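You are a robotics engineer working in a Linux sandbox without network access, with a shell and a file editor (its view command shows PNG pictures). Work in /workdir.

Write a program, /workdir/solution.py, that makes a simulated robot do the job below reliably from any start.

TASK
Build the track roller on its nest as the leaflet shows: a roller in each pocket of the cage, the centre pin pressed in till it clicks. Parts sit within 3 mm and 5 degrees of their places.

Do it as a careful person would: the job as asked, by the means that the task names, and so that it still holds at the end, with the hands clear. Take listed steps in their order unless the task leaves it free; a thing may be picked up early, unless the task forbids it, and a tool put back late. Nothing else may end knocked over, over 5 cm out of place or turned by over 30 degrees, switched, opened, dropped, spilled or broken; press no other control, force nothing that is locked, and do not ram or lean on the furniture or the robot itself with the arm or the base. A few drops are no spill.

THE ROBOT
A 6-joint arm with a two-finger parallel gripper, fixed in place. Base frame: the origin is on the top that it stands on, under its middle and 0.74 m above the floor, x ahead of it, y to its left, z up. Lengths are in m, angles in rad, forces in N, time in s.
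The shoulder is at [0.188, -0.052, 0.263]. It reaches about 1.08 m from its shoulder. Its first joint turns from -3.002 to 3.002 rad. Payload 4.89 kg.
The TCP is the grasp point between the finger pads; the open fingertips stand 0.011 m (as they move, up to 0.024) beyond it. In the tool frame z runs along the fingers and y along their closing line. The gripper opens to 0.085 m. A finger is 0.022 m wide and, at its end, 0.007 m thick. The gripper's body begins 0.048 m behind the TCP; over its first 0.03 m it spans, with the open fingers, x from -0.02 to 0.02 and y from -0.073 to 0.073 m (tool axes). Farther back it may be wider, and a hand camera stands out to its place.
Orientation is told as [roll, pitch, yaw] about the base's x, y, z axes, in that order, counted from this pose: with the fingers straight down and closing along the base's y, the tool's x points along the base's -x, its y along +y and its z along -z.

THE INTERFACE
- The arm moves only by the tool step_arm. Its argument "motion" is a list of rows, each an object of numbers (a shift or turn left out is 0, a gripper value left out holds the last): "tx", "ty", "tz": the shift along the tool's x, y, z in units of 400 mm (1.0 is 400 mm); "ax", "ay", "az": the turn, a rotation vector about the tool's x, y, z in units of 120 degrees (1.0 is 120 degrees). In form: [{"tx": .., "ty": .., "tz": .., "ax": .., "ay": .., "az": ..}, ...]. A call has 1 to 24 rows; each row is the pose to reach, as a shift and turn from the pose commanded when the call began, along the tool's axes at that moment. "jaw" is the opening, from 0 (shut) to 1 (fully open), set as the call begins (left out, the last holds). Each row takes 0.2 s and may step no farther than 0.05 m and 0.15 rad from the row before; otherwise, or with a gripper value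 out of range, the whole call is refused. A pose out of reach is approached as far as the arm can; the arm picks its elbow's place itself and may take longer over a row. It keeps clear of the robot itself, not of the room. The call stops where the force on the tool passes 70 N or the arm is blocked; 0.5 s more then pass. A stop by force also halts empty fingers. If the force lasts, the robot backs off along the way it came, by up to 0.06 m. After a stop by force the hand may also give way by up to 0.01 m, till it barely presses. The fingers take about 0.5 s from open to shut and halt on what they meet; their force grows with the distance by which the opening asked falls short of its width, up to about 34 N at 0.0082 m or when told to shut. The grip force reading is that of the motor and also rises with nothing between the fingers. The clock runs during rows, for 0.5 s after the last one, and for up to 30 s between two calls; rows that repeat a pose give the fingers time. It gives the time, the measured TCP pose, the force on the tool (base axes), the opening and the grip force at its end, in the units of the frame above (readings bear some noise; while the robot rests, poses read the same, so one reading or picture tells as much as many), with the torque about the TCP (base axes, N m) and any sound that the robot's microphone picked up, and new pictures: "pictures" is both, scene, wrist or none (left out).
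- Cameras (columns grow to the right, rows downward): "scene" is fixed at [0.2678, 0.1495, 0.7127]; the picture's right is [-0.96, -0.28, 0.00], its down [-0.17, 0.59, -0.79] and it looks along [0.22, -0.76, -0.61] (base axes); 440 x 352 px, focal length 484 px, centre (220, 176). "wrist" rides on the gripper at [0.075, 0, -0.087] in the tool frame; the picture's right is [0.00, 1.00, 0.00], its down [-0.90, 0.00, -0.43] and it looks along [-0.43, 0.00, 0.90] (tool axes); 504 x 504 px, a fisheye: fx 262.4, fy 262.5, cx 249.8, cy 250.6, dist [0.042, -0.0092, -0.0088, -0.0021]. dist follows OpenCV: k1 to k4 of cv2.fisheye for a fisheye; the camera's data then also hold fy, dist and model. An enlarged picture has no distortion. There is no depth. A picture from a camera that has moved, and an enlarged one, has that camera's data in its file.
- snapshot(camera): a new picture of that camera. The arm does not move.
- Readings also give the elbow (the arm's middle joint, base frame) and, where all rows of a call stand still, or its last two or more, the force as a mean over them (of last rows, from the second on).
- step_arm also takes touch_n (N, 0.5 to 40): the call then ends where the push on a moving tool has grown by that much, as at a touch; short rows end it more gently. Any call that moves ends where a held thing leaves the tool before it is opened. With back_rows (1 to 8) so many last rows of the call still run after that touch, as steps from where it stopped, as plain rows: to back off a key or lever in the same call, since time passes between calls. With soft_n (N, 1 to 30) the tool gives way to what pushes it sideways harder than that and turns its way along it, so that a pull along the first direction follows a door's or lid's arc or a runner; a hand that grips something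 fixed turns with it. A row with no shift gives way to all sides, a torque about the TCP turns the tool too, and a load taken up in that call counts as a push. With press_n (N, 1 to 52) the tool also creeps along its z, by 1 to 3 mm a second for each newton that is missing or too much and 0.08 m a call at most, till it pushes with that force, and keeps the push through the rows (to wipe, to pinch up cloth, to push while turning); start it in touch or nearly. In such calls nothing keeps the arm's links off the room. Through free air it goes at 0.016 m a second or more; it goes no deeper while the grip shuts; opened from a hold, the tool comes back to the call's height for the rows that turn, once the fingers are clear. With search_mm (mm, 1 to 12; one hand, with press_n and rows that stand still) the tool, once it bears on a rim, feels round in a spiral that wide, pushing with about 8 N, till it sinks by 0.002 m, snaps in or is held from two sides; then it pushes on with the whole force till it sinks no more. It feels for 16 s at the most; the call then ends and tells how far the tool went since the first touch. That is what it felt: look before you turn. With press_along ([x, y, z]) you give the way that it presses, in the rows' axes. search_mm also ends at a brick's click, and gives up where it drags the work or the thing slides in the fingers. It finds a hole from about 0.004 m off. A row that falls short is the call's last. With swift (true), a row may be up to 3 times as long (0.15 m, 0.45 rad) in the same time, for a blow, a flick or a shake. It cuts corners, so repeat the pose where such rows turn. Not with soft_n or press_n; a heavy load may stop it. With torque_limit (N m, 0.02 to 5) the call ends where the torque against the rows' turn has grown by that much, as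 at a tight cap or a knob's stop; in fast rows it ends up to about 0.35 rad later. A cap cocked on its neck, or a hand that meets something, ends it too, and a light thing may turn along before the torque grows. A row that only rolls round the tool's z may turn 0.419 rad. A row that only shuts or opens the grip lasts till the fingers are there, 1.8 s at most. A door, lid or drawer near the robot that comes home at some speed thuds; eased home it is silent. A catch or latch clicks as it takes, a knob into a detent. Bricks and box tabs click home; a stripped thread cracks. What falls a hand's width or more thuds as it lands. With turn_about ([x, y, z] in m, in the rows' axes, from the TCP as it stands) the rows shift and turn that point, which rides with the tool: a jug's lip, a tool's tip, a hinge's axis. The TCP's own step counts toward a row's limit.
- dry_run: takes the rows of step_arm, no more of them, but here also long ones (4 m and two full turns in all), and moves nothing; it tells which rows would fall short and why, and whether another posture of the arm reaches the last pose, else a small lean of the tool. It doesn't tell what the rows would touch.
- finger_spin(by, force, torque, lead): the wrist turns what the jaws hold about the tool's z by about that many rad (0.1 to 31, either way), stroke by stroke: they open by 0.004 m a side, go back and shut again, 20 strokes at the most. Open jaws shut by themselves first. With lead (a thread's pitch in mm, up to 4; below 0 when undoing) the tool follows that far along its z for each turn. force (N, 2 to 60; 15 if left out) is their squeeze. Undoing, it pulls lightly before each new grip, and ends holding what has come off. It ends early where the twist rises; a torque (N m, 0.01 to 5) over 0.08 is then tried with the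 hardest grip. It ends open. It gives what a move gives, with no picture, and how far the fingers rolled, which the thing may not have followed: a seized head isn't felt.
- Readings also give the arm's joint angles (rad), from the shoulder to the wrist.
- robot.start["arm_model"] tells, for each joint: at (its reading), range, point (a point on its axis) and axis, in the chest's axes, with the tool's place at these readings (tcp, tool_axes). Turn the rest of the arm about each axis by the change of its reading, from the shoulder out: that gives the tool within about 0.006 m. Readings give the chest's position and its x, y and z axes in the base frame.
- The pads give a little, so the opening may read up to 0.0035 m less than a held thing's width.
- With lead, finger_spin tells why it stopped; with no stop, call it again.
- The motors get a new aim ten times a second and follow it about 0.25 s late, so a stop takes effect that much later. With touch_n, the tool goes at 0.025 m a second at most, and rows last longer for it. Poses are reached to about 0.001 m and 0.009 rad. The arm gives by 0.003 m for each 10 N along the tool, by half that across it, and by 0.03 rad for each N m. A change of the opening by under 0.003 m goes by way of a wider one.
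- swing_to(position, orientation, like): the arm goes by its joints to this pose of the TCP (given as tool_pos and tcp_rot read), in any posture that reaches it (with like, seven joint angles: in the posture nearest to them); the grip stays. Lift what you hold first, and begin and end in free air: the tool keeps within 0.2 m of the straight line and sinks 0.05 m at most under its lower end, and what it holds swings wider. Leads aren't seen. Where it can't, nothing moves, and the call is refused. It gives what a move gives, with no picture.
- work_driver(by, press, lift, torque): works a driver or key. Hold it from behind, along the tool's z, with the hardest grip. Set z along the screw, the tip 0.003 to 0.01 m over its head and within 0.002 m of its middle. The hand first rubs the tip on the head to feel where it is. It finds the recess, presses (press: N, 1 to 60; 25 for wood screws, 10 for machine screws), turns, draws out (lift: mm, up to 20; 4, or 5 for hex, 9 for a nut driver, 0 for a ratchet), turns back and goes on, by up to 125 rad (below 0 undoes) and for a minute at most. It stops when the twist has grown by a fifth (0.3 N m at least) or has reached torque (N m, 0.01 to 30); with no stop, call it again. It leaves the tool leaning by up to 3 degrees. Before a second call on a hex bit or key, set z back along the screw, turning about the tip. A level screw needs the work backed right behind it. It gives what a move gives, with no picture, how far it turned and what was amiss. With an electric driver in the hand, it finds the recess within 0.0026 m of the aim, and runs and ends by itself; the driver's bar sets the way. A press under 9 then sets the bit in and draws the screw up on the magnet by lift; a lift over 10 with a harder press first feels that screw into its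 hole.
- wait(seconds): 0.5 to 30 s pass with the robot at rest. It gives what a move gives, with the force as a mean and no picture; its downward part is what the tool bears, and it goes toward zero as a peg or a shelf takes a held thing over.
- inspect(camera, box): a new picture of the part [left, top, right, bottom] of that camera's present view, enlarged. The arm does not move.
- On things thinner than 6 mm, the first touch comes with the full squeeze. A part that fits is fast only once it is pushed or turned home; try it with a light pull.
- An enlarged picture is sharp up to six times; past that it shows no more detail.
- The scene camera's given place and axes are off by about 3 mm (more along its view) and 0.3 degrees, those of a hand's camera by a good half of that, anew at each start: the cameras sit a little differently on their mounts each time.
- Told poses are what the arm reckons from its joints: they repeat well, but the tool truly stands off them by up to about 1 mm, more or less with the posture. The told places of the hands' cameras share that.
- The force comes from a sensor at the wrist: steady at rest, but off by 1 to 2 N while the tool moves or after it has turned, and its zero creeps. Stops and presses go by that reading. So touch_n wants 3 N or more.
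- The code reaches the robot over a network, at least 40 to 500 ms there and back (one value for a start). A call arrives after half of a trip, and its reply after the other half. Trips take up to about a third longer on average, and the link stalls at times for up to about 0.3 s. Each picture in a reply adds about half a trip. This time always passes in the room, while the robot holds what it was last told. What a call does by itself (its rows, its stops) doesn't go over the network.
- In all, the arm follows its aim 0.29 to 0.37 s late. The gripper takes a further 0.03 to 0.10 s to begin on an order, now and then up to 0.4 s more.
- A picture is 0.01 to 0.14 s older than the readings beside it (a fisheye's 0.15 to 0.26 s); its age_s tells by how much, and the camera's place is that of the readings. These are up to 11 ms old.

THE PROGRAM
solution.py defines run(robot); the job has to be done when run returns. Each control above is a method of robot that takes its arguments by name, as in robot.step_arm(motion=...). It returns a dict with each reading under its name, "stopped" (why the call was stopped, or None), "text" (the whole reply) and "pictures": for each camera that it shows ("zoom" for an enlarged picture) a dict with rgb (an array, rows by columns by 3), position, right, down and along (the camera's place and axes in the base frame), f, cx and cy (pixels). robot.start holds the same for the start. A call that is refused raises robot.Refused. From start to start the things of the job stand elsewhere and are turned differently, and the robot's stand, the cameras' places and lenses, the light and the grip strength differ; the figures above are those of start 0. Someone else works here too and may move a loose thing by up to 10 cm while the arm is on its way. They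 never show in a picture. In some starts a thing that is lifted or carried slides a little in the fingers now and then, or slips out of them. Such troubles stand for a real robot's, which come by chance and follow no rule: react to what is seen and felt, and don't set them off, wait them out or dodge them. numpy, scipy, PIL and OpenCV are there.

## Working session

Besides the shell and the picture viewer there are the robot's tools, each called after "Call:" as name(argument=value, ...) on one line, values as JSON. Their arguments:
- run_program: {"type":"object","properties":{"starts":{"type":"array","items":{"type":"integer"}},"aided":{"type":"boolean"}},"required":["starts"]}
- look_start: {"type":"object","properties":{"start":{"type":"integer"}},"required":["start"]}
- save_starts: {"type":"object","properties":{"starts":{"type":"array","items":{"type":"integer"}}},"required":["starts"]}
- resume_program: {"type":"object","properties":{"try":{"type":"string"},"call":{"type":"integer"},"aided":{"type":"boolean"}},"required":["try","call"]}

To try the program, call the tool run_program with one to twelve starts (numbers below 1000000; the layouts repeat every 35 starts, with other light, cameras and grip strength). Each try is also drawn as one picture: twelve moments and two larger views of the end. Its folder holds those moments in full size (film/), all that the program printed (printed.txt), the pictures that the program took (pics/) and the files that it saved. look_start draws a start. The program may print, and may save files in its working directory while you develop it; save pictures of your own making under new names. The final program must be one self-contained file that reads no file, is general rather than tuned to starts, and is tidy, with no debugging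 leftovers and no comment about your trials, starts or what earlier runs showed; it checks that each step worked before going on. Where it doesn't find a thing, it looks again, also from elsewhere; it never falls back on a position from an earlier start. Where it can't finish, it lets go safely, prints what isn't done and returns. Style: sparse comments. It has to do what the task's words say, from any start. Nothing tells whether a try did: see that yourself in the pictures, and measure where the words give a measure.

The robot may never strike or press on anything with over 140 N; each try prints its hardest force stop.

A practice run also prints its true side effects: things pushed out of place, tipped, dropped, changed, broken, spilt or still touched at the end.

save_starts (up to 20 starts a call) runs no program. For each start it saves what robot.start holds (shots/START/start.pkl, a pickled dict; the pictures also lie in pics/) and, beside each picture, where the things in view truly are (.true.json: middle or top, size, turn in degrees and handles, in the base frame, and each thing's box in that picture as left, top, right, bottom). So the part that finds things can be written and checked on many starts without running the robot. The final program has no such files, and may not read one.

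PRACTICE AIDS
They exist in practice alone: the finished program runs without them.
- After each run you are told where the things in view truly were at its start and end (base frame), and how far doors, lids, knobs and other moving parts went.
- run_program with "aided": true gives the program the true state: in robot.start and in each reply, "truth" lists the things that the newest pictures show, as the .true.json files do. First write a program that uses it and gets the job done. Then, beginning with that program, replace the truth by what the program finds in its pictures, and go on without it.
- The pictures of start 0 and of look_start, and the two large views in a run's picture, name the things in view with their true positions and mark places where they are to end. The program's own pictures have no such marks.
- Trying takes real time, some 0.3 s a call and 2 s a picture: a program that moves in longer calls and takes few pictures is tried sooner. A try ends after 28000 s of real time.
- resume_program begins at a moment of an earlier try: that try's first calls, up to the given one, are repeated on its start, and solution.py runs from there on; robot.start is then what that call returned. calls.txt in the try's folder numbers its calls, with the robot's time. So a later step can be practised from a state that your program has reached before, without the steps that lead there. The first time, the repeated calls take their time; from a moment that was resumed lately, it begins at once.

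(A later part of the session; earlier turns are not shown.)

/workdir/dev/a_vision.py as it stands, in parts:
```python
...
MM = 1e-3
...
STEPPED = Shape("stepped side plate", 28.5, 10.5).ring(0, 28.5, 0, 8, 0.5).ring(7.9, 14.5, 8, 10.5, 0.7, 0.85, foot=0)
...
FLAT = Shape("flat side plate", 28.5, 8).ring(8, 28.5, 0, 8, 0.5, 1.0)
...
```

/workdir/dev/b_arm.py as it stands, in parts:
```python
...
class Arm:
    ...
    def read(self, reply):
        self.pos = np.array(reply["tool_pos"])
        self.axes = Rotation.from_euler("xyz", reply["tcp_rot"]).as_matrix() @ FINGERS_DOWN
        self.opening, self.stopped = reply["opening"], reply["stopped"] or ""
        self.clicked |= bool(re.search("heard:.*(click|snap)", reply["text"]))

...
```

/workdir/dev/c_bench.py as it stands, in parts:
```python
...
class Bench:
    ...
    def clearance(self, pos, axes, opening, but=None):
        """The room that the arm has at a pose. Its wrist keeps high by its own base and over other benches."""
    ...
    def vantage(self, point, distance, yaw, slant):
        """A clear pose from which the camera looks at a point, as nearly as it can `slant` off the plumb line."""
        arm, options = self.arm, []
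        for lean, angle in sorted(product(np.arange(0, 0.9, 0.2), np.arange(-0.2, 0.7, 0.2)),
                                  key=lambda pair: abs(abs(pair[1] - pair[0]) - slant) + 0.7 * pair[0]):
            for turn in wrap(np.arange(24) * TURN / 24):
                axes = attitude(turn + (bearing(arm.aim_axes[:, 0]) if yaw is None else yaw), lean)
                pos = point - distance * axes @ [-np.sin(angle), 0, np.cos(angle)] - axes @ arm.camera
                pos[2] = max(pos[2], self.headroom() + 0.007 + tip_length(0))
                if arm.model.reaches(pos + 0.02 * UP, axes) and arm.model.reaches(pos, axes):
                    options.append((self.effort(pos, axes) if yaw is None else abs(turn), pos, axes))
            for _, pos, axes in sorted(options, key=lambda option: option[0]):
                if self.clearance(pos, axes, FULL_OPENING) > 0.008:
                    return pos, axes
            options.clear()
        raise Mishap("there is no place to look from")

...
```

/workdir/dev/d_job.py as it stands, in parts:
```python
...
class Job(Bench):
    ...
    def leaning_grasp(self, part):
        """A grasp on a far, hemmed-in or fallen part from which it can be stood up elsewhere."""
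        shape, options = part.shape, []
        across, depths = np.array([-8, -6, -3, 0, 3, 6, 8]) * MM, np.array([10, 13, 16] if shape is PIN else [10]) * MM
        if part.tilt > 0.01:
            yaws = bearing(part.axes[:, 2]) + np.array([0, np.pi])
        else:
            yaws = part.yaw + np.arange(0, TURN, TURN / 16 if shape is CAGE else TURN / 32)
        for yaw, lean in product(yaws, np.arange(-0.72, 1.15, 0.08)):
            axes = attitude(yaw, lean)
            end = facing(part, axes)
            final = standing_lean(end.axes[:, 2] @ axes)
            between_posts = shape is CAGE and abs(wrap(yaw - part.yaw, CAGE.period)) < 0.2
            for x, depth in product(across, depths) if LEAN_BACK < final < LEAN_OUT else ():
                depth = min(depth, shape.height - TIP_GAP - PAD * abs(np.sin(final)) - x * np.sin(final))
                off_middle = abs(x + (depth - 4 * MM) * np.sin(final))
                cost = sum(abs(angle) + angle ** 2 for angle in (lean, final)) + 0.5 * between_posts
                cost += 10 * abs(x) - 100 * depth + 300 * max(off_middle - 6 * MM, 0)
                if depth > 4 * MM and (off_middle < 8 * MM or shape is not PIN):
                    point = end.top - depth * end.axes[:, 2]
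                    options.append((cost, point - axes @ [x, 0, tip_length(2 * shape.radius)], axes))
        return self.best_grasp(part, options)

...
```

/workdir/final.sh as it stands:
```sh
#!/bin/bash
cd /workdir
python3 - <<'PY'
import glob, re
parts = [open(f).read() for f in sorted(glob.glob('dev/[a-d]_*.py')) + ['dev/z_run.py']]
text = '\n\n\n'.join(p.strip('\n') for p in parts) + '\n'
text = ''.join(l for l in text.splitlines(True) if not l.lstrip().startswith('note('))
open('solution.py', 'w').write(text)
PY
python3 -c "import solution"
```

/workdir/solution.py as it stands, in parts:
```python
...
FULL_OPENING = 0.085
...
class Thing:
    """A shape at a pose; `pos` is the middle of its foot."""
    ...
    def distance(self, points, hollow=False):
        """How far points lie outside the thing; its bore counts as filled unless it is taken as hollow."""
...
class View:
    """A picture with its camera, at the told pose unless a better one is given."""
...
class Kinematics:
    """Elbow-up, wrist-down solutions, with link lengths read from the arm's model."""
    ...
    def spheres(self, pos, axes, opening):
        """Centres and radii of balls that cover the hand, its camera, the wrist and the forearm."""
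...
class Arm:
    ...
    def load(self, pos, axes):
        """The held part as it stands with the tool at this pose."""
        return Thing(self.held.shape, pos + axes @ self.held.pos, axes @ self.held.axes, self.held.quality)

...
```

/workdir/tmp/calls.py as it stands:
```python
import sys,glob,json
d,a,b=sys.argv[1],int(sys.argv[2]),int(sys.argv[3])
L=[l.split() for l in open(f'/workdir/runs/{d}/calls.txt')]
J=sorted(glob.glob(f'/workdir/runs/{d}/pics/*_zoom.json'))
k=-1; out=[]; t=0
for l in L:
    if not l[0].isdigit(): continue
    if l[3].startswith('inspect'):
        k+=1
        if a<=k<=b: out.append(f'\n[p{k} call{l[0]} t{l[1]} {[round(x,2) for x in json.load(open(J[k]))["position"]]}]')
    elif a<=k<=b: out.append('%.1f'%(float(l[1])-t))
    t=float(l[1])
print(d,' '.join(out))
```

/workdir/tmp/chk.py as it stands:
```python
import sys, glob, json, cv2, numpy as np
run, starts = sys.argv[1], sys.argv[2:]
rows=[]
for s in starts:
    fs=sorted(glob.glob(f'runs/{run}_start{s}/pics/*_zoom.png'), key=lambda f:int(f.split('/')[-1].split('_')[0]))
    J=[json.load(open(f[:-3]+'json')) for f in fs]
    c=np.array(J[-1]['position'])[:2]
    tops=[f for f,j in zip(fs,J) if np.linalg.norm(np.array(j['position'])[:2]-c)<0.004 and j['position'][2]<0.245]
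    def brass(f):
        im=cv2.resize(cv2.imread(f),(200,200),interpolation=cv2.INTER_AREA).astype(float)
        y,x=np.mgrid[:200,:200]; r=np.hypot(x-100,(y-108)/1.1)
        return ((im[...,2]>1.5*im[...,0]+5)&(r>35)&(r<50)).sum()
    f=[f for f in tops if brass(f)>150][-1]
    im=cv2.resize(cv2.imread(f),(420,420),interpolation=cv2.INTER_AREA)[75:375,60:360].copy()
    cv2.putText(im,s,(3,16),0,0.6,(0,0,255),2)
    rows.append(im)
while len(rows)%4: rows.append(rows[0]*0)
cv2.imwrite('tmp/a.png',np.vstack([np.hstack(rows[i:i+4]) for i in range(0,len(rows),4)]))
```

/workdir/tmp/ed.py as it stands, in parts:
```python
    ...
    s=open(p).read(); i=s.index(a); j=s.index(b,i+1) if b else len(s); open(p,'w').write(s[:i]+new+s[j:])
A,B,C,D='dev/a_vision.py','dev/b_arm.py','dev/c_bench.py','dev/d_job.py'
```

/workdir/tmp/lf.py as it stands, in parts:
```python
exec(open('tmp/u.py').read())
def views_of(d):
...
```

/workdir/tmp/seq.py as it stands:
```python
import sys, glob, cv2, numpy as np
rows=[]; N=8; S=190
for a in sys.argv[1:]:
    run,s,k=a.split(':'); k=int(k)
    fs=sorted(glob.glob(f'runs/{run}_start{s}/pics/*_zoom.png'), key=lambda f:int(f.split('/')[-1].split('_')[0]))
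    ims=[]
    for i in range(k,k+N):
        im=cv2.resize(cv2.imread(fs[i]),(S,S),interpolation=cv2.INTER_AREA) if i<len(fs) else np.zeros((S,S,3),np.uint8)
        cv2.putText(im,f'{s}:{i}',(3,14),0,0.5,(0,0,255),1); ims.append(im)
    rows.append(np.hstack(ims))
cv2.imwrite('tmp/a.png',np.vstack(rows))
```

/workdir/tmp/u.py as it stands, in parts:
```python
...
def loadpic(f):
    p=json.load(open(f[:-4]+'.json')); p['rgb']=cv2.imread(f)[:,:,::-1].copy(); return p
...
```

Call:
resume_program(try="036_start116", call=89)

```text
start 116: the program ran to its end; ended at 178 s after 0 calls; force stops 0; side effects: none; picture: runs/037_start116/film.png
truly, at the start (base frame, m): stepped side plate middle [0.584, -0.573, 0.005], turned -42.0 degrees; roller cage middle [0.362, -0.361, 0.005], turned -77.0 degrees; inner ring middle [0.346, -0.643, 0.01], turned -135.0 degrees; outer ring middle [0.26, -0.527, 0.011], turned -6.0 degrees; flat side plate middle [0.441, -0.424, 0.004], turned -83.0 degrees; bearing roller middle [0.52, -0.538, 0.009], turned 81.0 degrees; bearing roller middle [0.564, -0.501, 0.009], turned -166.0 degrees; bearing roller middle [0.515, -0.405, 0.009], turned 179.0 degrees; bearing roller middle [0.479, -0.499, 0.009], turned 161.0 degrees; bearing roller middle [0.6, -0.476, 0.009], turned -105.0 degrees; bearing roller middle [0.409, -0.533, 0.009], turned -95.0 degrees; bearing roller middle [0.567, -0.82, 0.009], turned 107.0 degrees; bearing roller middle [0.528, -0.437, 0.009], turned -132.0 degrees; centre pin middle [0.642, -0.751, 0.022], turned -169.0 degrees; leaflet middle [0.259, -0.802, 0.133], turned 145.0 degrees
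truly, at the end (base frame, m): stepped side plate middle [0.584, -0.573, 0.005], turned -42.0 degrees; roller cage middle [0.362, -0.361, 0.005], turned -77.0 degrees; inner ring middle [0.346, -0.643, 0.01], turned -135.0 degrees; outer ring middle [0.26, -0.527, 0.011], turned -6.0 degrees; flat side plate middle [0.441, -0.424, 0.004], turned -83.0 degrees; bearing roller middle [0.52, -0.538, 0.009], turned 81.0 degrees; bearing roller middle [0.564, -0.501, 0.009], turned -166.0 degrees; bearing roller middle [0.515, -0.405, 0.009], turned 179.0 degrees; bearing roller middle [0.479, -0.499, 0.009], turned 161.0 degrees; bearing roller middle [0.6, -0.476, 0.009], turned -105.0 degrees; bearing roller middle [0.409, -0.533, 0.009], turned -95.0 degrees; bearing roller middle [0.529, -0.68, 0.005], turned -36.0 degrees; bearing roller middle [0.528, -0.437, 0.009], turned -132.0 degrees; centre pin middle [0.456, -0.733, 0.022], turned -169.0 degrees; leaflet middle [0.259, -0.802, 0.133], turned 145.0 degrees; belt pulley middle [0.745, -0.91, 0.007], turned 135.0 degrees
tool_pos: [0.5422, -0.6657, 0.1017]; tcp_rot: [0.002, 1.007, 0.946]; wrist_force: [-0.5, -0.3, -0.9]; wrist_torque: [-0.08, 0.03, 0.06]; opening: 0.018; gripper_force: 0.0; joint angles: [-0.866, 1.11, 0.0, 1.173, 2.641, 2.534, -1.998]; elbow: [0.312, -0.2849, 0.4519]; out of reach, approached as far as the arm can: row 11 (row 11: the arm would meet the robot's body; short by 0.003 m and 0.035 rad); joints allow a turn about the tool's z of: [5.061, -1.047]
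```

Call:
resume_program(try="036_start112", call=39)

```text
start 112: the program ran to its end; ended at 82 s after 0 calls; force stops 0; side effects: tr lower is still touched; picture: runs/038_start112/film.png
truly, at the start (base frame, m): stepped side plate middle [1.061, 0.074, 0.005], turned 172.0 degrees; roller cage middle [0.816, 0.082, 0.005], turned -167.0 degrees; inner ring middle [0.808, 0.206, 0.01], turned 124.0 degrees; outer ring middle [0.713, 0.238, 0.011], turned -83.0 degrees; flat side plate middle [0.713, -0.009, 0.004], turned -81.0 degrees; bearing roller middle [0.549, 0.141, 0.009], turned 176.0 degrees; bearing roller middle [0.723, 0.06, 0.009], turned 78.0 degrees; bearing roller middle [0.608, -0.001, 0.009], turned 95.0 degrees; bearing roller middle [0.41, 0.003, 0.009], turned -50.0 degrees; bearing roller middle [0.767, -0.012, 0.009], turned -175.0 degrees; bearing roller middle [0.823, 0.138, 0.009], turned -139.0 degrees; bearing roller middle [0.449, 0.169, 0.009], turned 105.0 degrees; bearing roller middle [0.59, 0.166, 0.009], turned -106.0 degrees; centre pin middle [0.65, 0.199, 0.022], turned -81.0 degrees; spacer sleeve middle [0.269, 0.102, 0.006], turned 0.0 degrees; belt pulley middle [0.28, 0.167, 0.007], turned 0.0 degrees
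truly, at the end (base frame, m): stepped side plate middle [1.061, 0.074, 0.005], turned 172.0 degrees; roller cage middle [0.816, 0.082, 0.005], turned -167.0 degrees; inner ring middle [0.808, 0.206, 0.01], turned 124.0 degrees; outer ring middle [0.713, 0.238, 0.011], turned -83.0 degrees; flat side plate middle [0.713, -0.009, 0.004], turned -81.0 degrees; bearing roller middle [0.549, 0.141, 0.009], turned 176.0 degrees; bearing roller middle [0.723, 0.06, 0.009], turned 78.0 degrees; bearing roller middle [0.608, -0.001, 0.009], turned 95.0 degrees; bearing roller middle [0.41, 0.003, 0.009], turned -50.0 degrees; bearing roller middle [0.767, -0.012, 0.009], turned -175.0 degrees; bearing roller middle [0.823, 0.138, 0.009], turned -139.0 degrees; bearing roller middle [0.449, 0.169, 0.009], turned 105.0 degrees; bearing roller middle [0.59, 0.166, 0.009], turned -106.0 degrees; centre pin middle [0.65, 0.199, 0.022], turned -81.0 degrees; leaflet middle [0.774, 0.385, 0.133], turned 1.0 degrees
tool_pos: [1.0527, 0.0727, 0.0268]; tcp_rot: [0.0, -0.403, 0.192]; wrist_force: [-3.3, 0.6, 5.8]; mean force: [-2.87, 0.48, 4.26]; wrist_torque: [-0.08, 0.01, -0.09]; opening: 0.0536; gripper_force: 8.3; joint angles: [-0.089, 1.44, 0.0, 0.407, 2.236, 1.463, -0.258]; elbow: [0.4801, -0.0301, 0.318]; joints allow a turn about the tool's z of: [3.316, -2.793]
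```

```bash
cd /workdir && cp tmp/final_3.py solution.py && python3 - <<'EOF'
import cv2, glob, numpy as np
a=[cv2.imread(sorted(glob.glob(f'/workdir/runs/03[78]_start{s}/film.png'))[-1]) for s in (116,112)]
cv2.imwrite('/workdir/tmp/a.png',np.vstack([i[-400:] for i in a]))
EOF
```

```text
(no output)
```

View /workdir/tmp/a.png

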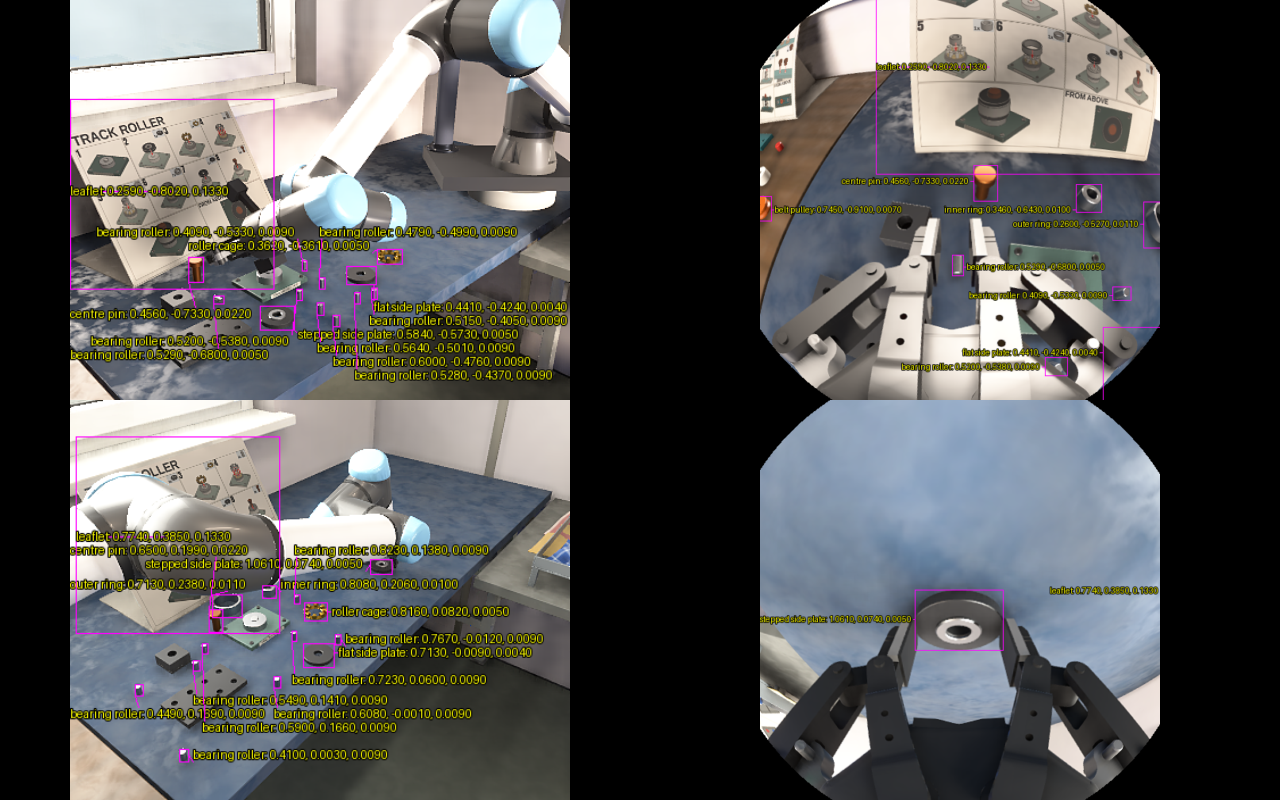

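```bash
cd /workdir && python3 - <<'EOF'
def sub(path, old, new):
    s = open(path).read(); assert s.count(old) == 1, (path, old, s.count(old)); open(path, 'w').write(s.replace(old, new))
D='dev/d_job.py'
sub(D,'''        shape, options = part.shape, []
        across''','''        shape, options = part.shape, []
        hub = STEPPED.height - FLAT.height if shape is STEPPED else 0.0
        across''')
sub(D,'if depth > 4 * MM and (off_middle','if depth > hub + 4 * MM and (off_middle')
EOF
./final.sh; n=$(ls runs/036_start128/pics/*_zoom.png | wc -l); python3 tmp/calls.py 036_start128 $((n-22)) $n | cut -c1-110; python3 tmp/seq.py 036:128:$((n-24)) 036:128:$((n-16)) 036:128:$((n-8))
```

```text
036_start128 
[p82 call329 t575.2 [0.7, -0.33, 0.22]] 2.0 2.0 1.9 2.0 1.9 2.0 2.2 1.2 
[p83 call338 t590.5 [0.7, -0.33, 0.22]] 2.0 2.0 1.9 2.2 1.2 
[p84 call344 t599.9 [0.7, -0.33, 0.22]] 2.0 2.2 1.2 2.6 2.8 2.6 1.4 1.7 2.2 
[p85 call354 t618.7 [0.67, -0.36, 0.22]] 1.8 
[p86 call356 t620.6 [0.74, -0.4, 0.22]] 2.0 
[p87 call358 t622.7 [0.67, -0.36, 0.21]] 1.8 
[p88 call360 t624.6 [0.74, -0.4, 0.21]] 1.6 
[p89 call362 t626.3 [0.74, -0.4, 0.24]] 7.5 
[p90 call364 t634.0 [0.66, -0.4, 0.19]] 1.8 
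[p91 call366 t635.9 [0.74, -0.39, 0.21]] 6.0 
[p92 call368 t642.0 [0.66, -0.42, 0.18]] 1.9 
[p93 call370 t644.0 [0.74, -0.39, 0.21]] 5.8 2.0 1.3 1.4 3.0 2.6 2.7 2.8 1.3 2.6 1.8 
[p94 call382 t671.4 [0.74, -0.54, 0.16]] 2.5 2.0 2.0 1.3 
[p95 call387 t679.3 [0.69, -0.6, 0.11]] 2.9 2.4 
[p96 call390 t684.7 [0.68, -0.35, 0.17]] 2.0 2.0 1.9 1.8 2.2 1.7 1.4 
[p97 call398 t697.8 [0.68, -0.35, 0.21]] 1.8 
[p98 call400 t699.8 [0.74, -0.4, 0.21]] 2.2 
[p99 call402 t702.1 [0.66, -0.47, 0.17]] 2.0 3.4 1.5 
[p100 call406 t709.1 [0.66, -0.4, 0.15]] 3.2 
[p101 call408 t712.4 [0.68, -0.34, 0.22]] 2.0 2.0 1.9 5.6 1.7 1.4 1.7 1.8 
[p102 call417 t730.6 [0.68, -0.34, 0.22]] 2.2 
[p103 call419 t733.0 [0.74, -0.4, 0.22]] 2.3 3.3 2.8 1.7 2.0
```

View /workdir/tmp/a.png

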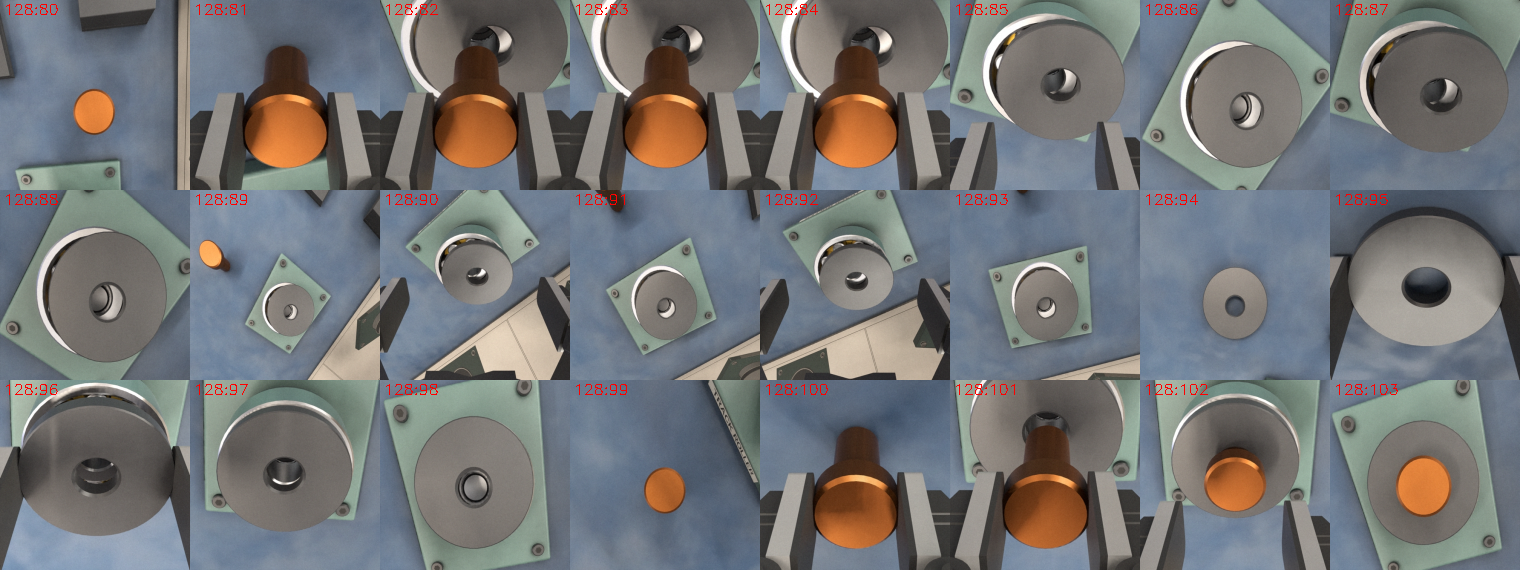

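```bash
cd /workdir && python3 - <<'EOF'
exec(open('tmp/u.py').read())
fs=sorted(glob.glob('runs/036_start128/pics/*_zoom.png'))
cam=np.array([[0,1,0],[-.9,0,-.43],[-.43,0,.9]]).T; u,_,v=np.linalg.svd(cam); cam=u@v
w=View(loadpic(fs[80])); axes=w.axes@cam.T; pos=w.pos-axes@[.075,0,-.087]
m=Kinematics(pickle.load(open('shots/23/start.pkl','rb'))); flat=Thing(FLAT,[.737,-.395,.0548])
print('tool',pos,'plate in tool axes',(flat.top-pos)@axes)
for o in (.085,.07,.055,.045,.033):
    c,r=m.spheres(pos,axes,o); print(o,round((flat.distance(c)-r).min()*1e3,1))
cv2.imwrite('tmp/a.png',np.hstack([cv2.resize(cv2.imread(fs[k]),(260,260)) for k in (79,80,86)]))
def sub(path, old, new):
    s = open(path).read(); assert s.count(old) == 1, (path, old, s.count(old)); open(path, 'w').write(s.replace(old, new))
sub('dev/c_bench.py','''                if self.clearance(pos, axes, FULL_OPENING) > 0.008:
''','''                # The fingers may shut here before the arm gets going, and they sink as they do.
                if all(self.clearance(pos, axes, opening) > 0.008 for opening in (FULL_OPENING, 0.06, 0.035, 0.01)):
''')
EOF
./final.sh && awk 'length>120{print FNR": "$0}' solution.py; md5sum solution.py; cp solution.py tmp/final_4.py
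```

```text
tool [ 0.7393 -0.3711  0.0828] plate in tool axes [-0.0168 -0.0171  0.0201]
0.085 9.9
0.07 4.4
0.055 0.5
0.045 -1.4
0.033 -3.0
e9e4e40a6279b99e0e54ddcae6846b2e  solution.py
```

View /workdir/tmp/a.png

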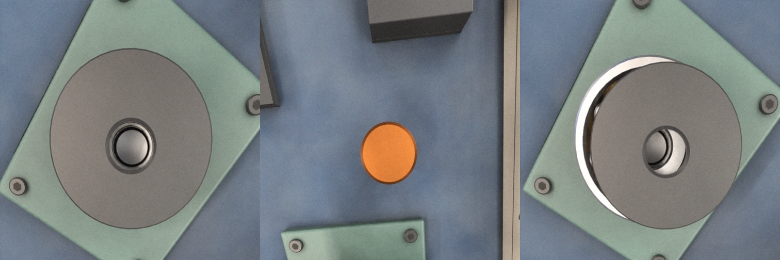

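Call:
run_program(starts=[112,128,134,135,136,137,138,139,140,141,142,143], aided=false)

```text
start 112: the program ran to its end; ended at 681 s after 353 calls; force stops 0; side effects: none; picture: runs/039_start112/film.png
truly, at the start (base frame, m): stepped side plate middle [1.061, 0.074, 0.005], turned 172.0 degrees; roller cage middle [0.816, 0.082, 0.005], turned -167.0 degrees; inner ring middle [0.808, 0.206, 0.01], turned 124.0 degrees; outer ring middle [0.713, 0.238, 0.011], turned -83.0 degrees; flat side plate middle [0.713, -0.009, 0.004], turned -81.0 degrees; bearing roller middle [0.549, 0.141, 0.009], turned 176.0 degrees; bearing roller middle [0.723, 0.06, 0.009], turned 78.0 degrees; bearing roller middle [0.608, -0.001, 0.009], turned 95.0 degrees; bearing roller middle [0.41, 0.003, 0.009], turned -50.0 degrees; bearing roller middle [0.767, -0.012, 0.009], turned -175.0 degrees; bearing roller middle [0.823, 0.138, 0.009], turned -139.0 degrees; bearing roller middle [0.449, 0.169, 0.009], turned 105.0 degrees; bearing roller middle [0.59, 0.166, 0.009], turned -106.0 degrees; centre pin middle [0.65, 0.199, 0.022], turned -81.0 degrees; spacer sleeve middle [0.269, 0.102, 0.006], turned 0.0 degrees; belt pulley middle [0.28, 0.167, 0.007], turned 0.0 degrees
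truly, at the end (base frame, m): stepped side plate middle [0.7, 0.142, 0.029], turned -98.0 degrees; outer ring middle [0.7, 0.142, 0.043], turned -173.0 degrees; flat side plate middle [0.7, 0.142, 0.059], turned -36.0 degrees; centre pin middle [0.7, 0.142, 0.051], turned -81.0 degrees; leaflet middle [0.774, 0.385, 0.133], turned 1.0 degrees
With 1 of 14 parts fitted, the roller cage slipped out.
With 1 of 14 parts fitted, the roller cage slipped out.
The track roller is built and its centre pin has clicked home.

start 128: the program ran to its end; ended at 625 s after 353 calls; force stops 0; side effects: none; picture: runs/039_start128/film.png
truly, at the start (base frame, m): stepped side plate middle [0.768, -0.538, 0.005], turned -83.0 degrees; roller cage middle [0.838, -0.47, 0.005], turned -159.0 degrees; inner ring middle [0.675, -0.552, 0.01], turned 58.0 degrees; outer ring middle [0.66, -0.465, 0.011], turned -153.0 degrees; flat side plate middle [0.798, -0.697, 0.004], turned 130.0 degrees; bearing roller middle [0.476, -0.233, 0.009], turned 133.0 degrees; bearing roller middle [0.544, -0.421, 0.009], turned 40.0 degrees; bearing roller middle [0.61, -0.383, 0.009], turned 103.0 degrees; bearing roller middle [0.582, -0.48, 0.009], turned -77.0 degrees; bearing roller middle [0.509, -0.429, 0.009], turned 134.0 degrees; bearing roller middle [0.567, -0.223, 0.009], turned -120.0 degrees; bearing roller middle [0.631, -0.226, 0.009], turned -56.0 degrees; bearing roller middle [0.61, -0.185, 0.009], turned 84.0 degrees; centre pin middle [0.691, -0.31, 0.022], turned -164.0 degrees; spacer sleeve middle [0.404, -0.118, 0.006], turned -45.0 degrees; belt pulley middle [0.457, -0.08, 0.007], turned -45.0 degrees
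truly, at the end (base frame, m): stepped side plate middle [0.737, -0.395, 0.029], turned 7.0 degrees; outer ring middle [0.737, -0.395, 0.043], turned -153.0 degrees; flat side plate middle [0.737, -0.395, 0.059], turned 85.0 degrees; centre pin middle [0.737, -0.395, 0.051], turned -74.0 degrees; leaflet middle [0.895, -0.274, 0.133], turned -40.0 degrees
The track roller is built and its centre pin has clicked home.

start 134: the program ran to its end; ended at 841 s after 371 calls; force stops 0; side effects: none; picture: runs/039_start134/film.png
truly, at the start (base frame, m): stepped side plate middle [0.497, -0.429, 0.005], turned -130.0 degrees; roller cage middle [0.509, -0.315, 0.005], turned -4.0 degrees; inner ring middle [0.384, -0.547, 0.01], turned -77.0 degrees; outer ring middle [0.284, -0.362, 0.011], turned 53.0 degrees; flat side plate middle [0.387, -0.271, 0.004], turned -110.0 degrees; bearing roller middle [0.537, -0.482, 0.009], turned 90.0 degrees; bearing roller middle [0.378, -0.403, 0.009], turned -106.0 degrees; bearing roller middle [0.681, -0.519, 0.009], turned 36.0 degrees; bearing roller middle [0.564, -0.508, 0.009], turned -2.0 degrees; bearing roller middle [0.739, -0.679, 0.009], turned 84.0 degrees; bearing roller middle [0.624, -0.465, 0.009], turned 138.0 degrees; bearing roller middle [0.809, -0.568, 0.009], turned 141.0 degrees; bearing roller middle [0.409, -0.427, 0.009], turned -11.0 degrees; centre pin middle [0.437, -0.389, 0.022], turned -140.0 degrees
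truly, at the end (base frame, m): stepped side plate middle [0.465, -0.525, 0.029], turned 95.0 degrees; outer ring middle [0.465, -0.526, 0.043], turned 99.0 degrees; flat side plate middle [0.465, -0.525, 0.059], turned -65.0 degrees; centre pin middle [0.465, -0.525, 0.051], turned -95.0 degrees; leaflet middle [0.221, -0.642, 0.133], turned 122.0 degrees
With 11 of 14 parts fitted, the outer ring slipped out.
The track roller is built and its centre pin has clicked home.

start 135: the program ran to its end; ended at 567 s after 313 calls; force stops 0; side effects: none; picture: runs/039_start135/film.png
truly, at the start (base frame, m): stepped side plate middle [0.709, -0.577, 0.005], turned 75.0 degrees; roller cage middle [0.802, -0.525, 0.005], turned 106.0 degrees; inner ring middle [0.738, -0.442, 0.01], turned 0.0 degrees; outer ring middle [0.652, -0.507, 0.011], turned 40.0 degrees; flat side plate middle [0.804, -0.354, 0.004], turned -56.0 degrees; bearing roller middle [0.452, -0.308, 0.009], turned 162.0 degrees; bearing roller middle [0.685, -0.213, 0.009], turned -157.0 degrees; bearing roller middle [0.391, -0.228, 0.009], turned 91.0 degrees; bearing roller middle [0.483, -0.07, 0.009], turned -169.0 degrees; bearing roller middle [0.597, -0.437, 0.009], turned -101.0 degrees; bearing roller middle [0.402, -0.349, 0.009], turned 126.0 degrees; bearing roller middle [0.795, -0.278, 0.009], turned -114.0 degrees; centre pin middle [0.57, -0.356, 0.022], turned 56.0 degrees
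truly, at the end (base frame, m): outer ring middle [0.666, -0.323, 0.043], turned 40.0 degrees; flat side plate middle [0.666, -0.323, 0.059], turned -11.0 degrees; centre pin middle [0.666, -0.324, 0.051], turned 102.0 degrees; leaflet middle [0.9, -0.164, 0.133], turned -40.0 degrees
The track roller is built and its centre pin has clicked home.

start 136: the program ran to its end; ended at 521 s after 315 calls; force stops 0; side effects: none; picture: runs/039_start136/film.png
truly, at the start (base frame, m): stepped side plate middle [1.002, -0.042, 0.005], turned -151.0 degrees; roller cage middle [0.894, 0.079, 0.005], turned 104.0 degrees; inner ring middle [0.816, 0.188, 0.01], turned 160.0 degrees; outer ring middle [0.909, -0.002, 0.011], turned 76.0 degrees; flat side plate middle [0.691, -0.017, 0.004], turned -38.0 degrees; bearing roller middle [0.839, 0.049, 0.009], turned -173.0 degrees; bearing roller middle [0.623, -0.07, 0.009], turned 45.0 degrees; bearing roller middle [0.689, 0.193, 0.009], turned 103.0 degrees; bearing roller middle [0.754, 0.005, 0.009], turned 131.0 degrees; bearing roller middle [0.691, -0.125, 0.009], turned -96.0 degrees; bearing roller middle [0.836, -0.056, 0.009], turned -164.0 degrees; bearing roller middle [0.821, -0.117, 0.009], turned -119.0 degrees; centre pin middle [0.507, 0.114, 0.022], turned 53.0 degrees; spacer sleeve middle [0.319, 0.052, 0.006], turned 0.0 degrees
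truly, at the end (base frame, m): stepped side plate middle [0.75, 0.092, 0.029], turned 29.0 degrees; outer ring middle [0.75, 0.093, 0.043], turned 121.0 degrees; flat side plate middle [0.75, 0.092, 0.059], turned 7.0 degrees; centre pin middle [0.75, 0.092, 0.051], turned 98.0 degrees; leaflet middle [0.696, 0.384, 0.133], turned -10.0 degrees
The track roller is built and its centre pin has clicked home.

start 137: the program ran to its end; ended at 543 s after 322 calls; force stops 0; side effects: none; picture: runs/039_start137/film.png
truly, at the start (base frame, m): stepped side plate middle [0.69, -0.641, 0.005], turned -100.0 degrees; roller cage middle [0.598, -0.687, 0.005], turned -69.0 degrees; inner ring middle [0.562, -0.379, 0.01], turned 158.0 degrees; outer ring middle [0.896, -0.565, 0.011], turned 15.0 degrees; flat side plate middle [0.732, -0.522, 0.004], turned 56.0 degrees; bearing roller middle [0.513, -0.44, 0.009], turned -18.0 degrees; bearing roller middle [0.29, -0.323, 0.009], turned -138.0 degrees; bearing roller middle [0.545, -0.268, 0.009], turned 129.0 degrees; bearing roller middle [0.464, -0.288, 0.009], turned -111.0 degrees; bearing roller middle [0.518, -0.402, 0.009], turned -117.0 degrees; bearing roller middle [0.654, -0.556, 0.009], turned -83.0 degrees; bearing roller middle [0.364, -0.39, 0.009], turned -119.0 degrees; bearing roller middle [0.398, -0.482, 0.009], turned 85.0 degrees; centre pin middle [0.539, -0.565, 0.022], turned -86.0 degrees; leaflet middle [0.771, -0.271, 0.133], turned -38.0 degrees; belt pulley middle [0.316, -0.151, 0.007], turned -45.0 degrees
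truly, at the end (base frame, m): stepped side plate middle [0.596, -0.465, 0.029], turned 35.0 degrees; outer ring middle [0.596, -0.465, 0.043], turned 105.0 degrees; flat side plate middle [0.596, -0.465, 0.059], turned 101.0 degrees; centre pin middle [0.596, -0.465, 0.051], turned -41.0 degrees; leaflet middle [0.771, -0.271, 0.133], turned -38.0 degrees
The track roller is built and its centre pin has clicked home.

start 138: the program ran to its end; ended at 563 s after 323 calls; force stops 0; side effects: none; picture: runs/039_start138/film.png
truly, at the start (base frame, m): stepped side plate middle [0.389, -0.332, 0.005], turned 105.0 degrees; roller cage middle [0.559, -0.367, 0.005], turned 37.0 degrees; inner ring middle [0.271, -0.199, 0.01], turned -21.0 degrees; outer ring middle [0.234, -0.401, 0.011], turned -116.0 degrees; flat side plate middle [0.294, -0.528, 0.004], turned -84.0 degrees; bearing roller middle [0.546, -0.496, 0.009], turned -171.0 degrees; bearing roller middle [0.451, -0.582, 0.009], turned 87.0 degrees; bearing roller middle [0.328, -0.454, 0.009], turned 21.0 degrees; bearing roller middle [0.435, -0.379, 0.009], turned -119.0 degrees; bearing roller middle [0.485, -0.419, 0.009], turned -147.0 degrees; bearing roller middle [0.414, -0.593, 0.009], turned -128.0 degrees; bearing roller middle [0.684, -0.46, 0.009], turned -27.0 degrees; bearing roller middle [0.668, -0.653, 0.009], turned -71.0 degrees; centre pin middle [0.591, -0.669, 0.022], turned 117.0 degrees; leaflet middle [0.248, -0.71, 0.133], turned 134.0 degrees
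truly, at the end (base frame, m): stepped side plate middle [0.43, -0.489, 0.029], turned 60.0 degrees; outer ring middle [0.431, -0.489, 0.043], turned -71.0 degrees; flat side plate middle [0.431, -0.489, 0.059], turned -84.0 degrees; centre pin middle [0.43, -0.489, 0.051], turned 162.0 degrees; leaflet middle [0.248, -0.71, 0.133], turned 134.0 degrees
With 0 of 14 parts fitted, the centre pin is not where it was.
The track roller is built and its centre pin has clicked home.

start 139: the program ran to its end; ended at 598 s after 334 calls; force stops 0; side effects: none; picture: runs/039_start139/film.png
truly, at the start (base frame, m): stepped side plate middle [0.95, 0.016, 0.005], turned 18.0 degrees; roller cage middle [0.97, 0.198, 0.005], turned 82.0 degrees; inner ring middle [0.67, -0.097, 0.01], turned -110.0 degrees; outer ring middle [1.066, -0.032, 0.011], turned -77.0 degrees; flat side plate middle [0.774, 0.007, 0.004], turned -13.0 degrees; bearing roller middle [0.44, -0.032, 0.009], turned 144.0 degrees; bearing roller middle [0.632, -0.046, 0.009], turned 121.0 degrees; bearing roller middle [0.508, -0.019, 0.009], turned 8.0 degrees; bearing roller middle [0.53, 0.13, 0.009], turned 27.0 degrees; bearing roller middle [0.785, -0.074, 0.009], turned 151.0 degrees; bearing roller middle [0.65, 0.21, 0.009], turned 117.0 degrees; bearing roller middle [0.857, -0.042, 0.009], turned -52.0 degrees; bearing roller middle [0.761, 0.177, 0.009], turned 93.0 degrees; centre pin middle [0.639, 0.052, 0.022], turned 54.0 degrees; spacer sleeve middle [0.319, 0.052, 0.006], turned 0.0 degrees; spacer sleeve middle [0.271, 0.052, 0.006], turned 0.0 degrees
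truly, at the end (base frame, m): stepped side plate middle [0.75, 0.092, 0.029], turned -162.0 degrees; outer ring middle [0.75, 0.092, 0.043], turned 13.0 degrees; flat side plate middle [0.75, 0.092, 0.059], turned -103.0 degrees; centre pin middle [0.75, 0.092, 0.051], turned 100.0 degrees; leaflet middle [0.691, 0.348, 0.133], turned -5.0 degrees
With 0 of 14 parts fitted, the fingers missed the roller cage.
The track roller is built and its centre pin has clicked home.

start 140: the program ran to its end; ended at 608 s after 328 calls; force stops 0; side effects: none; picture: runs/039_start140/film.png
truly, at the start (base frame, m): stepped side plate middle [0.403, -0.756, 0.005], turned -64.0 degrees; roller cage middle [0.335, -0.403, 0.005], turned 64.0 degrees; inner ring middle [0.646, -0.593, 0.01], turned 57.0 degrees; outer ring middle [0.468, -0.56, 0.011], turned 67.0 degrees; flat side plate middle [0.242, -0.465, 0.004], turned -33.0 degrees; bearing roller middle [0.404, -0.581, 0.009], turned -65.0 degrees; bearing roller middle [0.557, -0.687, 0.009], turned 177.0 degrees; bearing roller middle [0.448, -0.847, 0.009], turned 152.0 degrees; bearing roller middle [0.606, -0.842, 0.009], turned -158.0 degrees; bearing roller middle [0.552, -0.596, 0.009], turned -97.0 degrees; bearing roller middle [0.375, -0.694, 0.009], turned 166.0 degrees; bearing roller middle [0.523, -0.873, 0.009], turned -31.0 degrees; bearing roller middle [0.307, -0.569, 0.009], turned -20.0 degrees; centre pin middle [0.333, -0.664, 0.022], turned 113.0 degrees
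truly, at the end (base frame, m): stepped side plate middle [0.466, -0.666, 0.029], turned 116.0 degrees; outer ring middle [0.466, -0.667, 0.043], turned 112.0 degrees; flat side plate middle [0.466, -0.666, 0.059], turned 57.0 degrees; centre pin middle [0.466, -0.666, 0.051], turned -157.0 degrees; leaflet middle [0.209, -0.801, 0.133], turned 136.0 degrees
The track roller is built and its centre pin has clicked home.

start 141: the program ran to its end; ended at 604 s after 341 calls; force stops 0; side effects: none; picture: runs/039_start141/film.png
truly, at the start (base frame, m): stepped side plate middle [0.64, -0.309, 0.005], turned -54.0 degrees; roller cage middle [0.522, -0.506, 0.005], turned -21.0 degrees; inner ring middle [0.603, -0.584, 0.01], turned 160.0 degrees; outer ring middle [0.728, -0.593, 0.011], turned 132.0 degrees; flat side plate middle [0.648, -0.488, 0.004], turned -84.0 degrees; bearing roller middle [0.46, -0.224, 0.009], turned -178.0 degrees; bearing roller middle [0.532, -0.315, 0.009], turned -179.0 degrees; bearing roller middle [0.299, -0.3, 0.009], turned -80.0 degrees; bearing roller middle [0.483, -0.468, 0.009], turned 134.0 degrees; bearing roller middle [0.428, -0.524, 0.009], turned -46.0 degrees; bearing roller middle [0.478, -0.142, 0.009], turned -142.0 degrees; bearing roller middle [0.438, -0.409, 0.009], turned -173.0 degrees; bearing roller middle [0.489, -0.4, 0.009], turned -121.0 degrees; centre pin middle [0.354, -0.364, 0.022], turned -64.0 degrees
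truly, at the end (base frame, m): stepped side plate middle [0.595, -0.395, 0.029], turned -99.0 degrees; outer ring middle [0.595, -0.394, 0.043], turned -139.0 degrees; flat side plate middle [0.595, -0.394, 0.059], turned -84.0 degrees; centre pin middle [0.595, -0.395, 0.051], turned 26.0 degrees; leaflet middle [0.823, -0.223, 0.133], turned -55.0 degrees
With 7 of 14 parts fitted, the roller is not where it was.
The track roller is built and its centre pin has clicked home.

start 142: the program ran to its end; ended at 627 s after 339 calls; force stops 0; side effects: none; picture: runs/039_start142/film.png
truly, at the start (base frame, m): stepped side plate middle [0.658, -0.285, 0.005], turned 119.0 degrees; roller cage middle [0.473, -0.442, 0.005], turned -178.0 degrees; inner ring middle [0.599, -0.66, 0.01], turned 148.0 degrees; outer ring middle [0.799, -0.443, 0.011], turned -7.0 degrees; flat side plate middle [0.784, -0.665, 0.004], turned 115.0 degrees; bearing roller middle [0.547, -0.461, 0.009], turned 147.0 degrees; bearing roller middle [0.521, -0.519, 0.009], turned -24.0 degrees; bearing roller middle [0.51, -0.308, 0.009], turned 34.0 degrees; bearing roller middle [0.783, -0.371, 0.009], turned 134.0 degrees; bearing roller middle [0.548, -0.506, 0.009], turned -123.0 degrees; bearing roller middle [0.562, -0.266, 0.009], turned -55.0 degrees; bearing roller middle [0.589, -0.579, 0.009], turned 54.0 degrees; centre pin middle [0.689, -0.475, 0.022], turned -43.0 degrees; spacer sleeve middle [0.262, -0.118, 0.006], turned -45.0 degrees; belt pulley middle [0.316, -0.08, 0.007], turned -45.0 degrees; spacer sleeve middle [0.228, -0.084, 0.006], turned -45.0 degrees
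truly, at the end (base frame, m): stepped side plate middle [0.595, -0.395, 0.029], turned -106.0 degrees; outer ring middle [0.595, -0.395, 0.043], turned 38.0 degrees; flat side plate middle [0.595, -0.395, 0.059], turned 155.0 degrees; centre pin middle [0.595, -0.395, 0.051], turned 2.0 degrees; leaflet middle [0.783, -0.171, 0.133], turned -46.0 degrees
With 0 of 14 parts fitted, the fingers missed the flat side plate.
The track roller is built and its centre pin has clicked home.

start 143: the program ran to its end; ended at 545 s after 332 calls; force stops 0; side effects: none; picture: runs/039_start143/film.png
truly, at the start (base frame, m): stepped side plate middle [0.685, -0.572, 0.005], turned -145.0 degrees; roller cage middle [0.831, -0.366, 0.005], turned -62.0 degrees; inner ring middle [0.516, -0.34, 0.01], turned 96.0 degrees; outer ring middle [0.927, -0.474, 0.011], turned 55.0 degrees; flat side plate middle [0.75, -0.425, 0.004], turned -2.0 degrees; bearing roller middle [0.625, -0.211, 0.009], turned 168.0 degrees; bearing roller middle [0.577, -0.429, 0.009], turned 96.0 degrees; bearing roller middle [0.591, -0.265, 0.009], turned -103.0 degrees; bearing roller middle [0.583, -0.469, 0.009], turned -167.0 degrees; bearing roller middle [0.415, -0.369, 0.009], turned 66.0 degrees; bearing roller middle [0.477, -0.405, 0.009], turned -65.0 degrees; bearing roller middle [0.561, -0.374, 0.009], turned 98.0 degrees; bearing roller middle [0.626, -0.106, 0.009], turned 45.0 degrees; centre pin middle [0.59, -0.079, 0.022], turned -133.0 degrees; leaflet middle [0.814, -0.084, 0.133], turned -41.0 degrees; belt pulley middle [0.387, -0.009, 0.007], turned -45.0 degrees
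truly, at the end (base frame, m): outer ring middle [0.666, -0.324, 0.043], turned 145.0 degrees; flat side plate middle [0.666, -0.323, 0.059], turned -3.0 degrees; centre pin middle [0.666, -0.324, 0.051], turned -88.0 degrees; leaflet middle [0.814, -0.084, 0.133], turned -41.0 degrees
The track roller is built and its centre pin has clicked home.
```

```bash
cd /workdir && md5sum solution.py tmp/final_4.py && wc -l solution.py && python3 tmp/chk.py 039 112 128 134 135 136 137 138 139 140 141 142 143; ls
```

```text
e9e4e40a6279b99e0e54ddcae6846b2e  solution.py
e9e4e40a6279b99e0e54ddcae6846b2e  tmp/final_4.py
1655 solution.py
dev
final.sh
mk.sh
n.sh
pics
runs
shots
solution.py
start0
tmp
```

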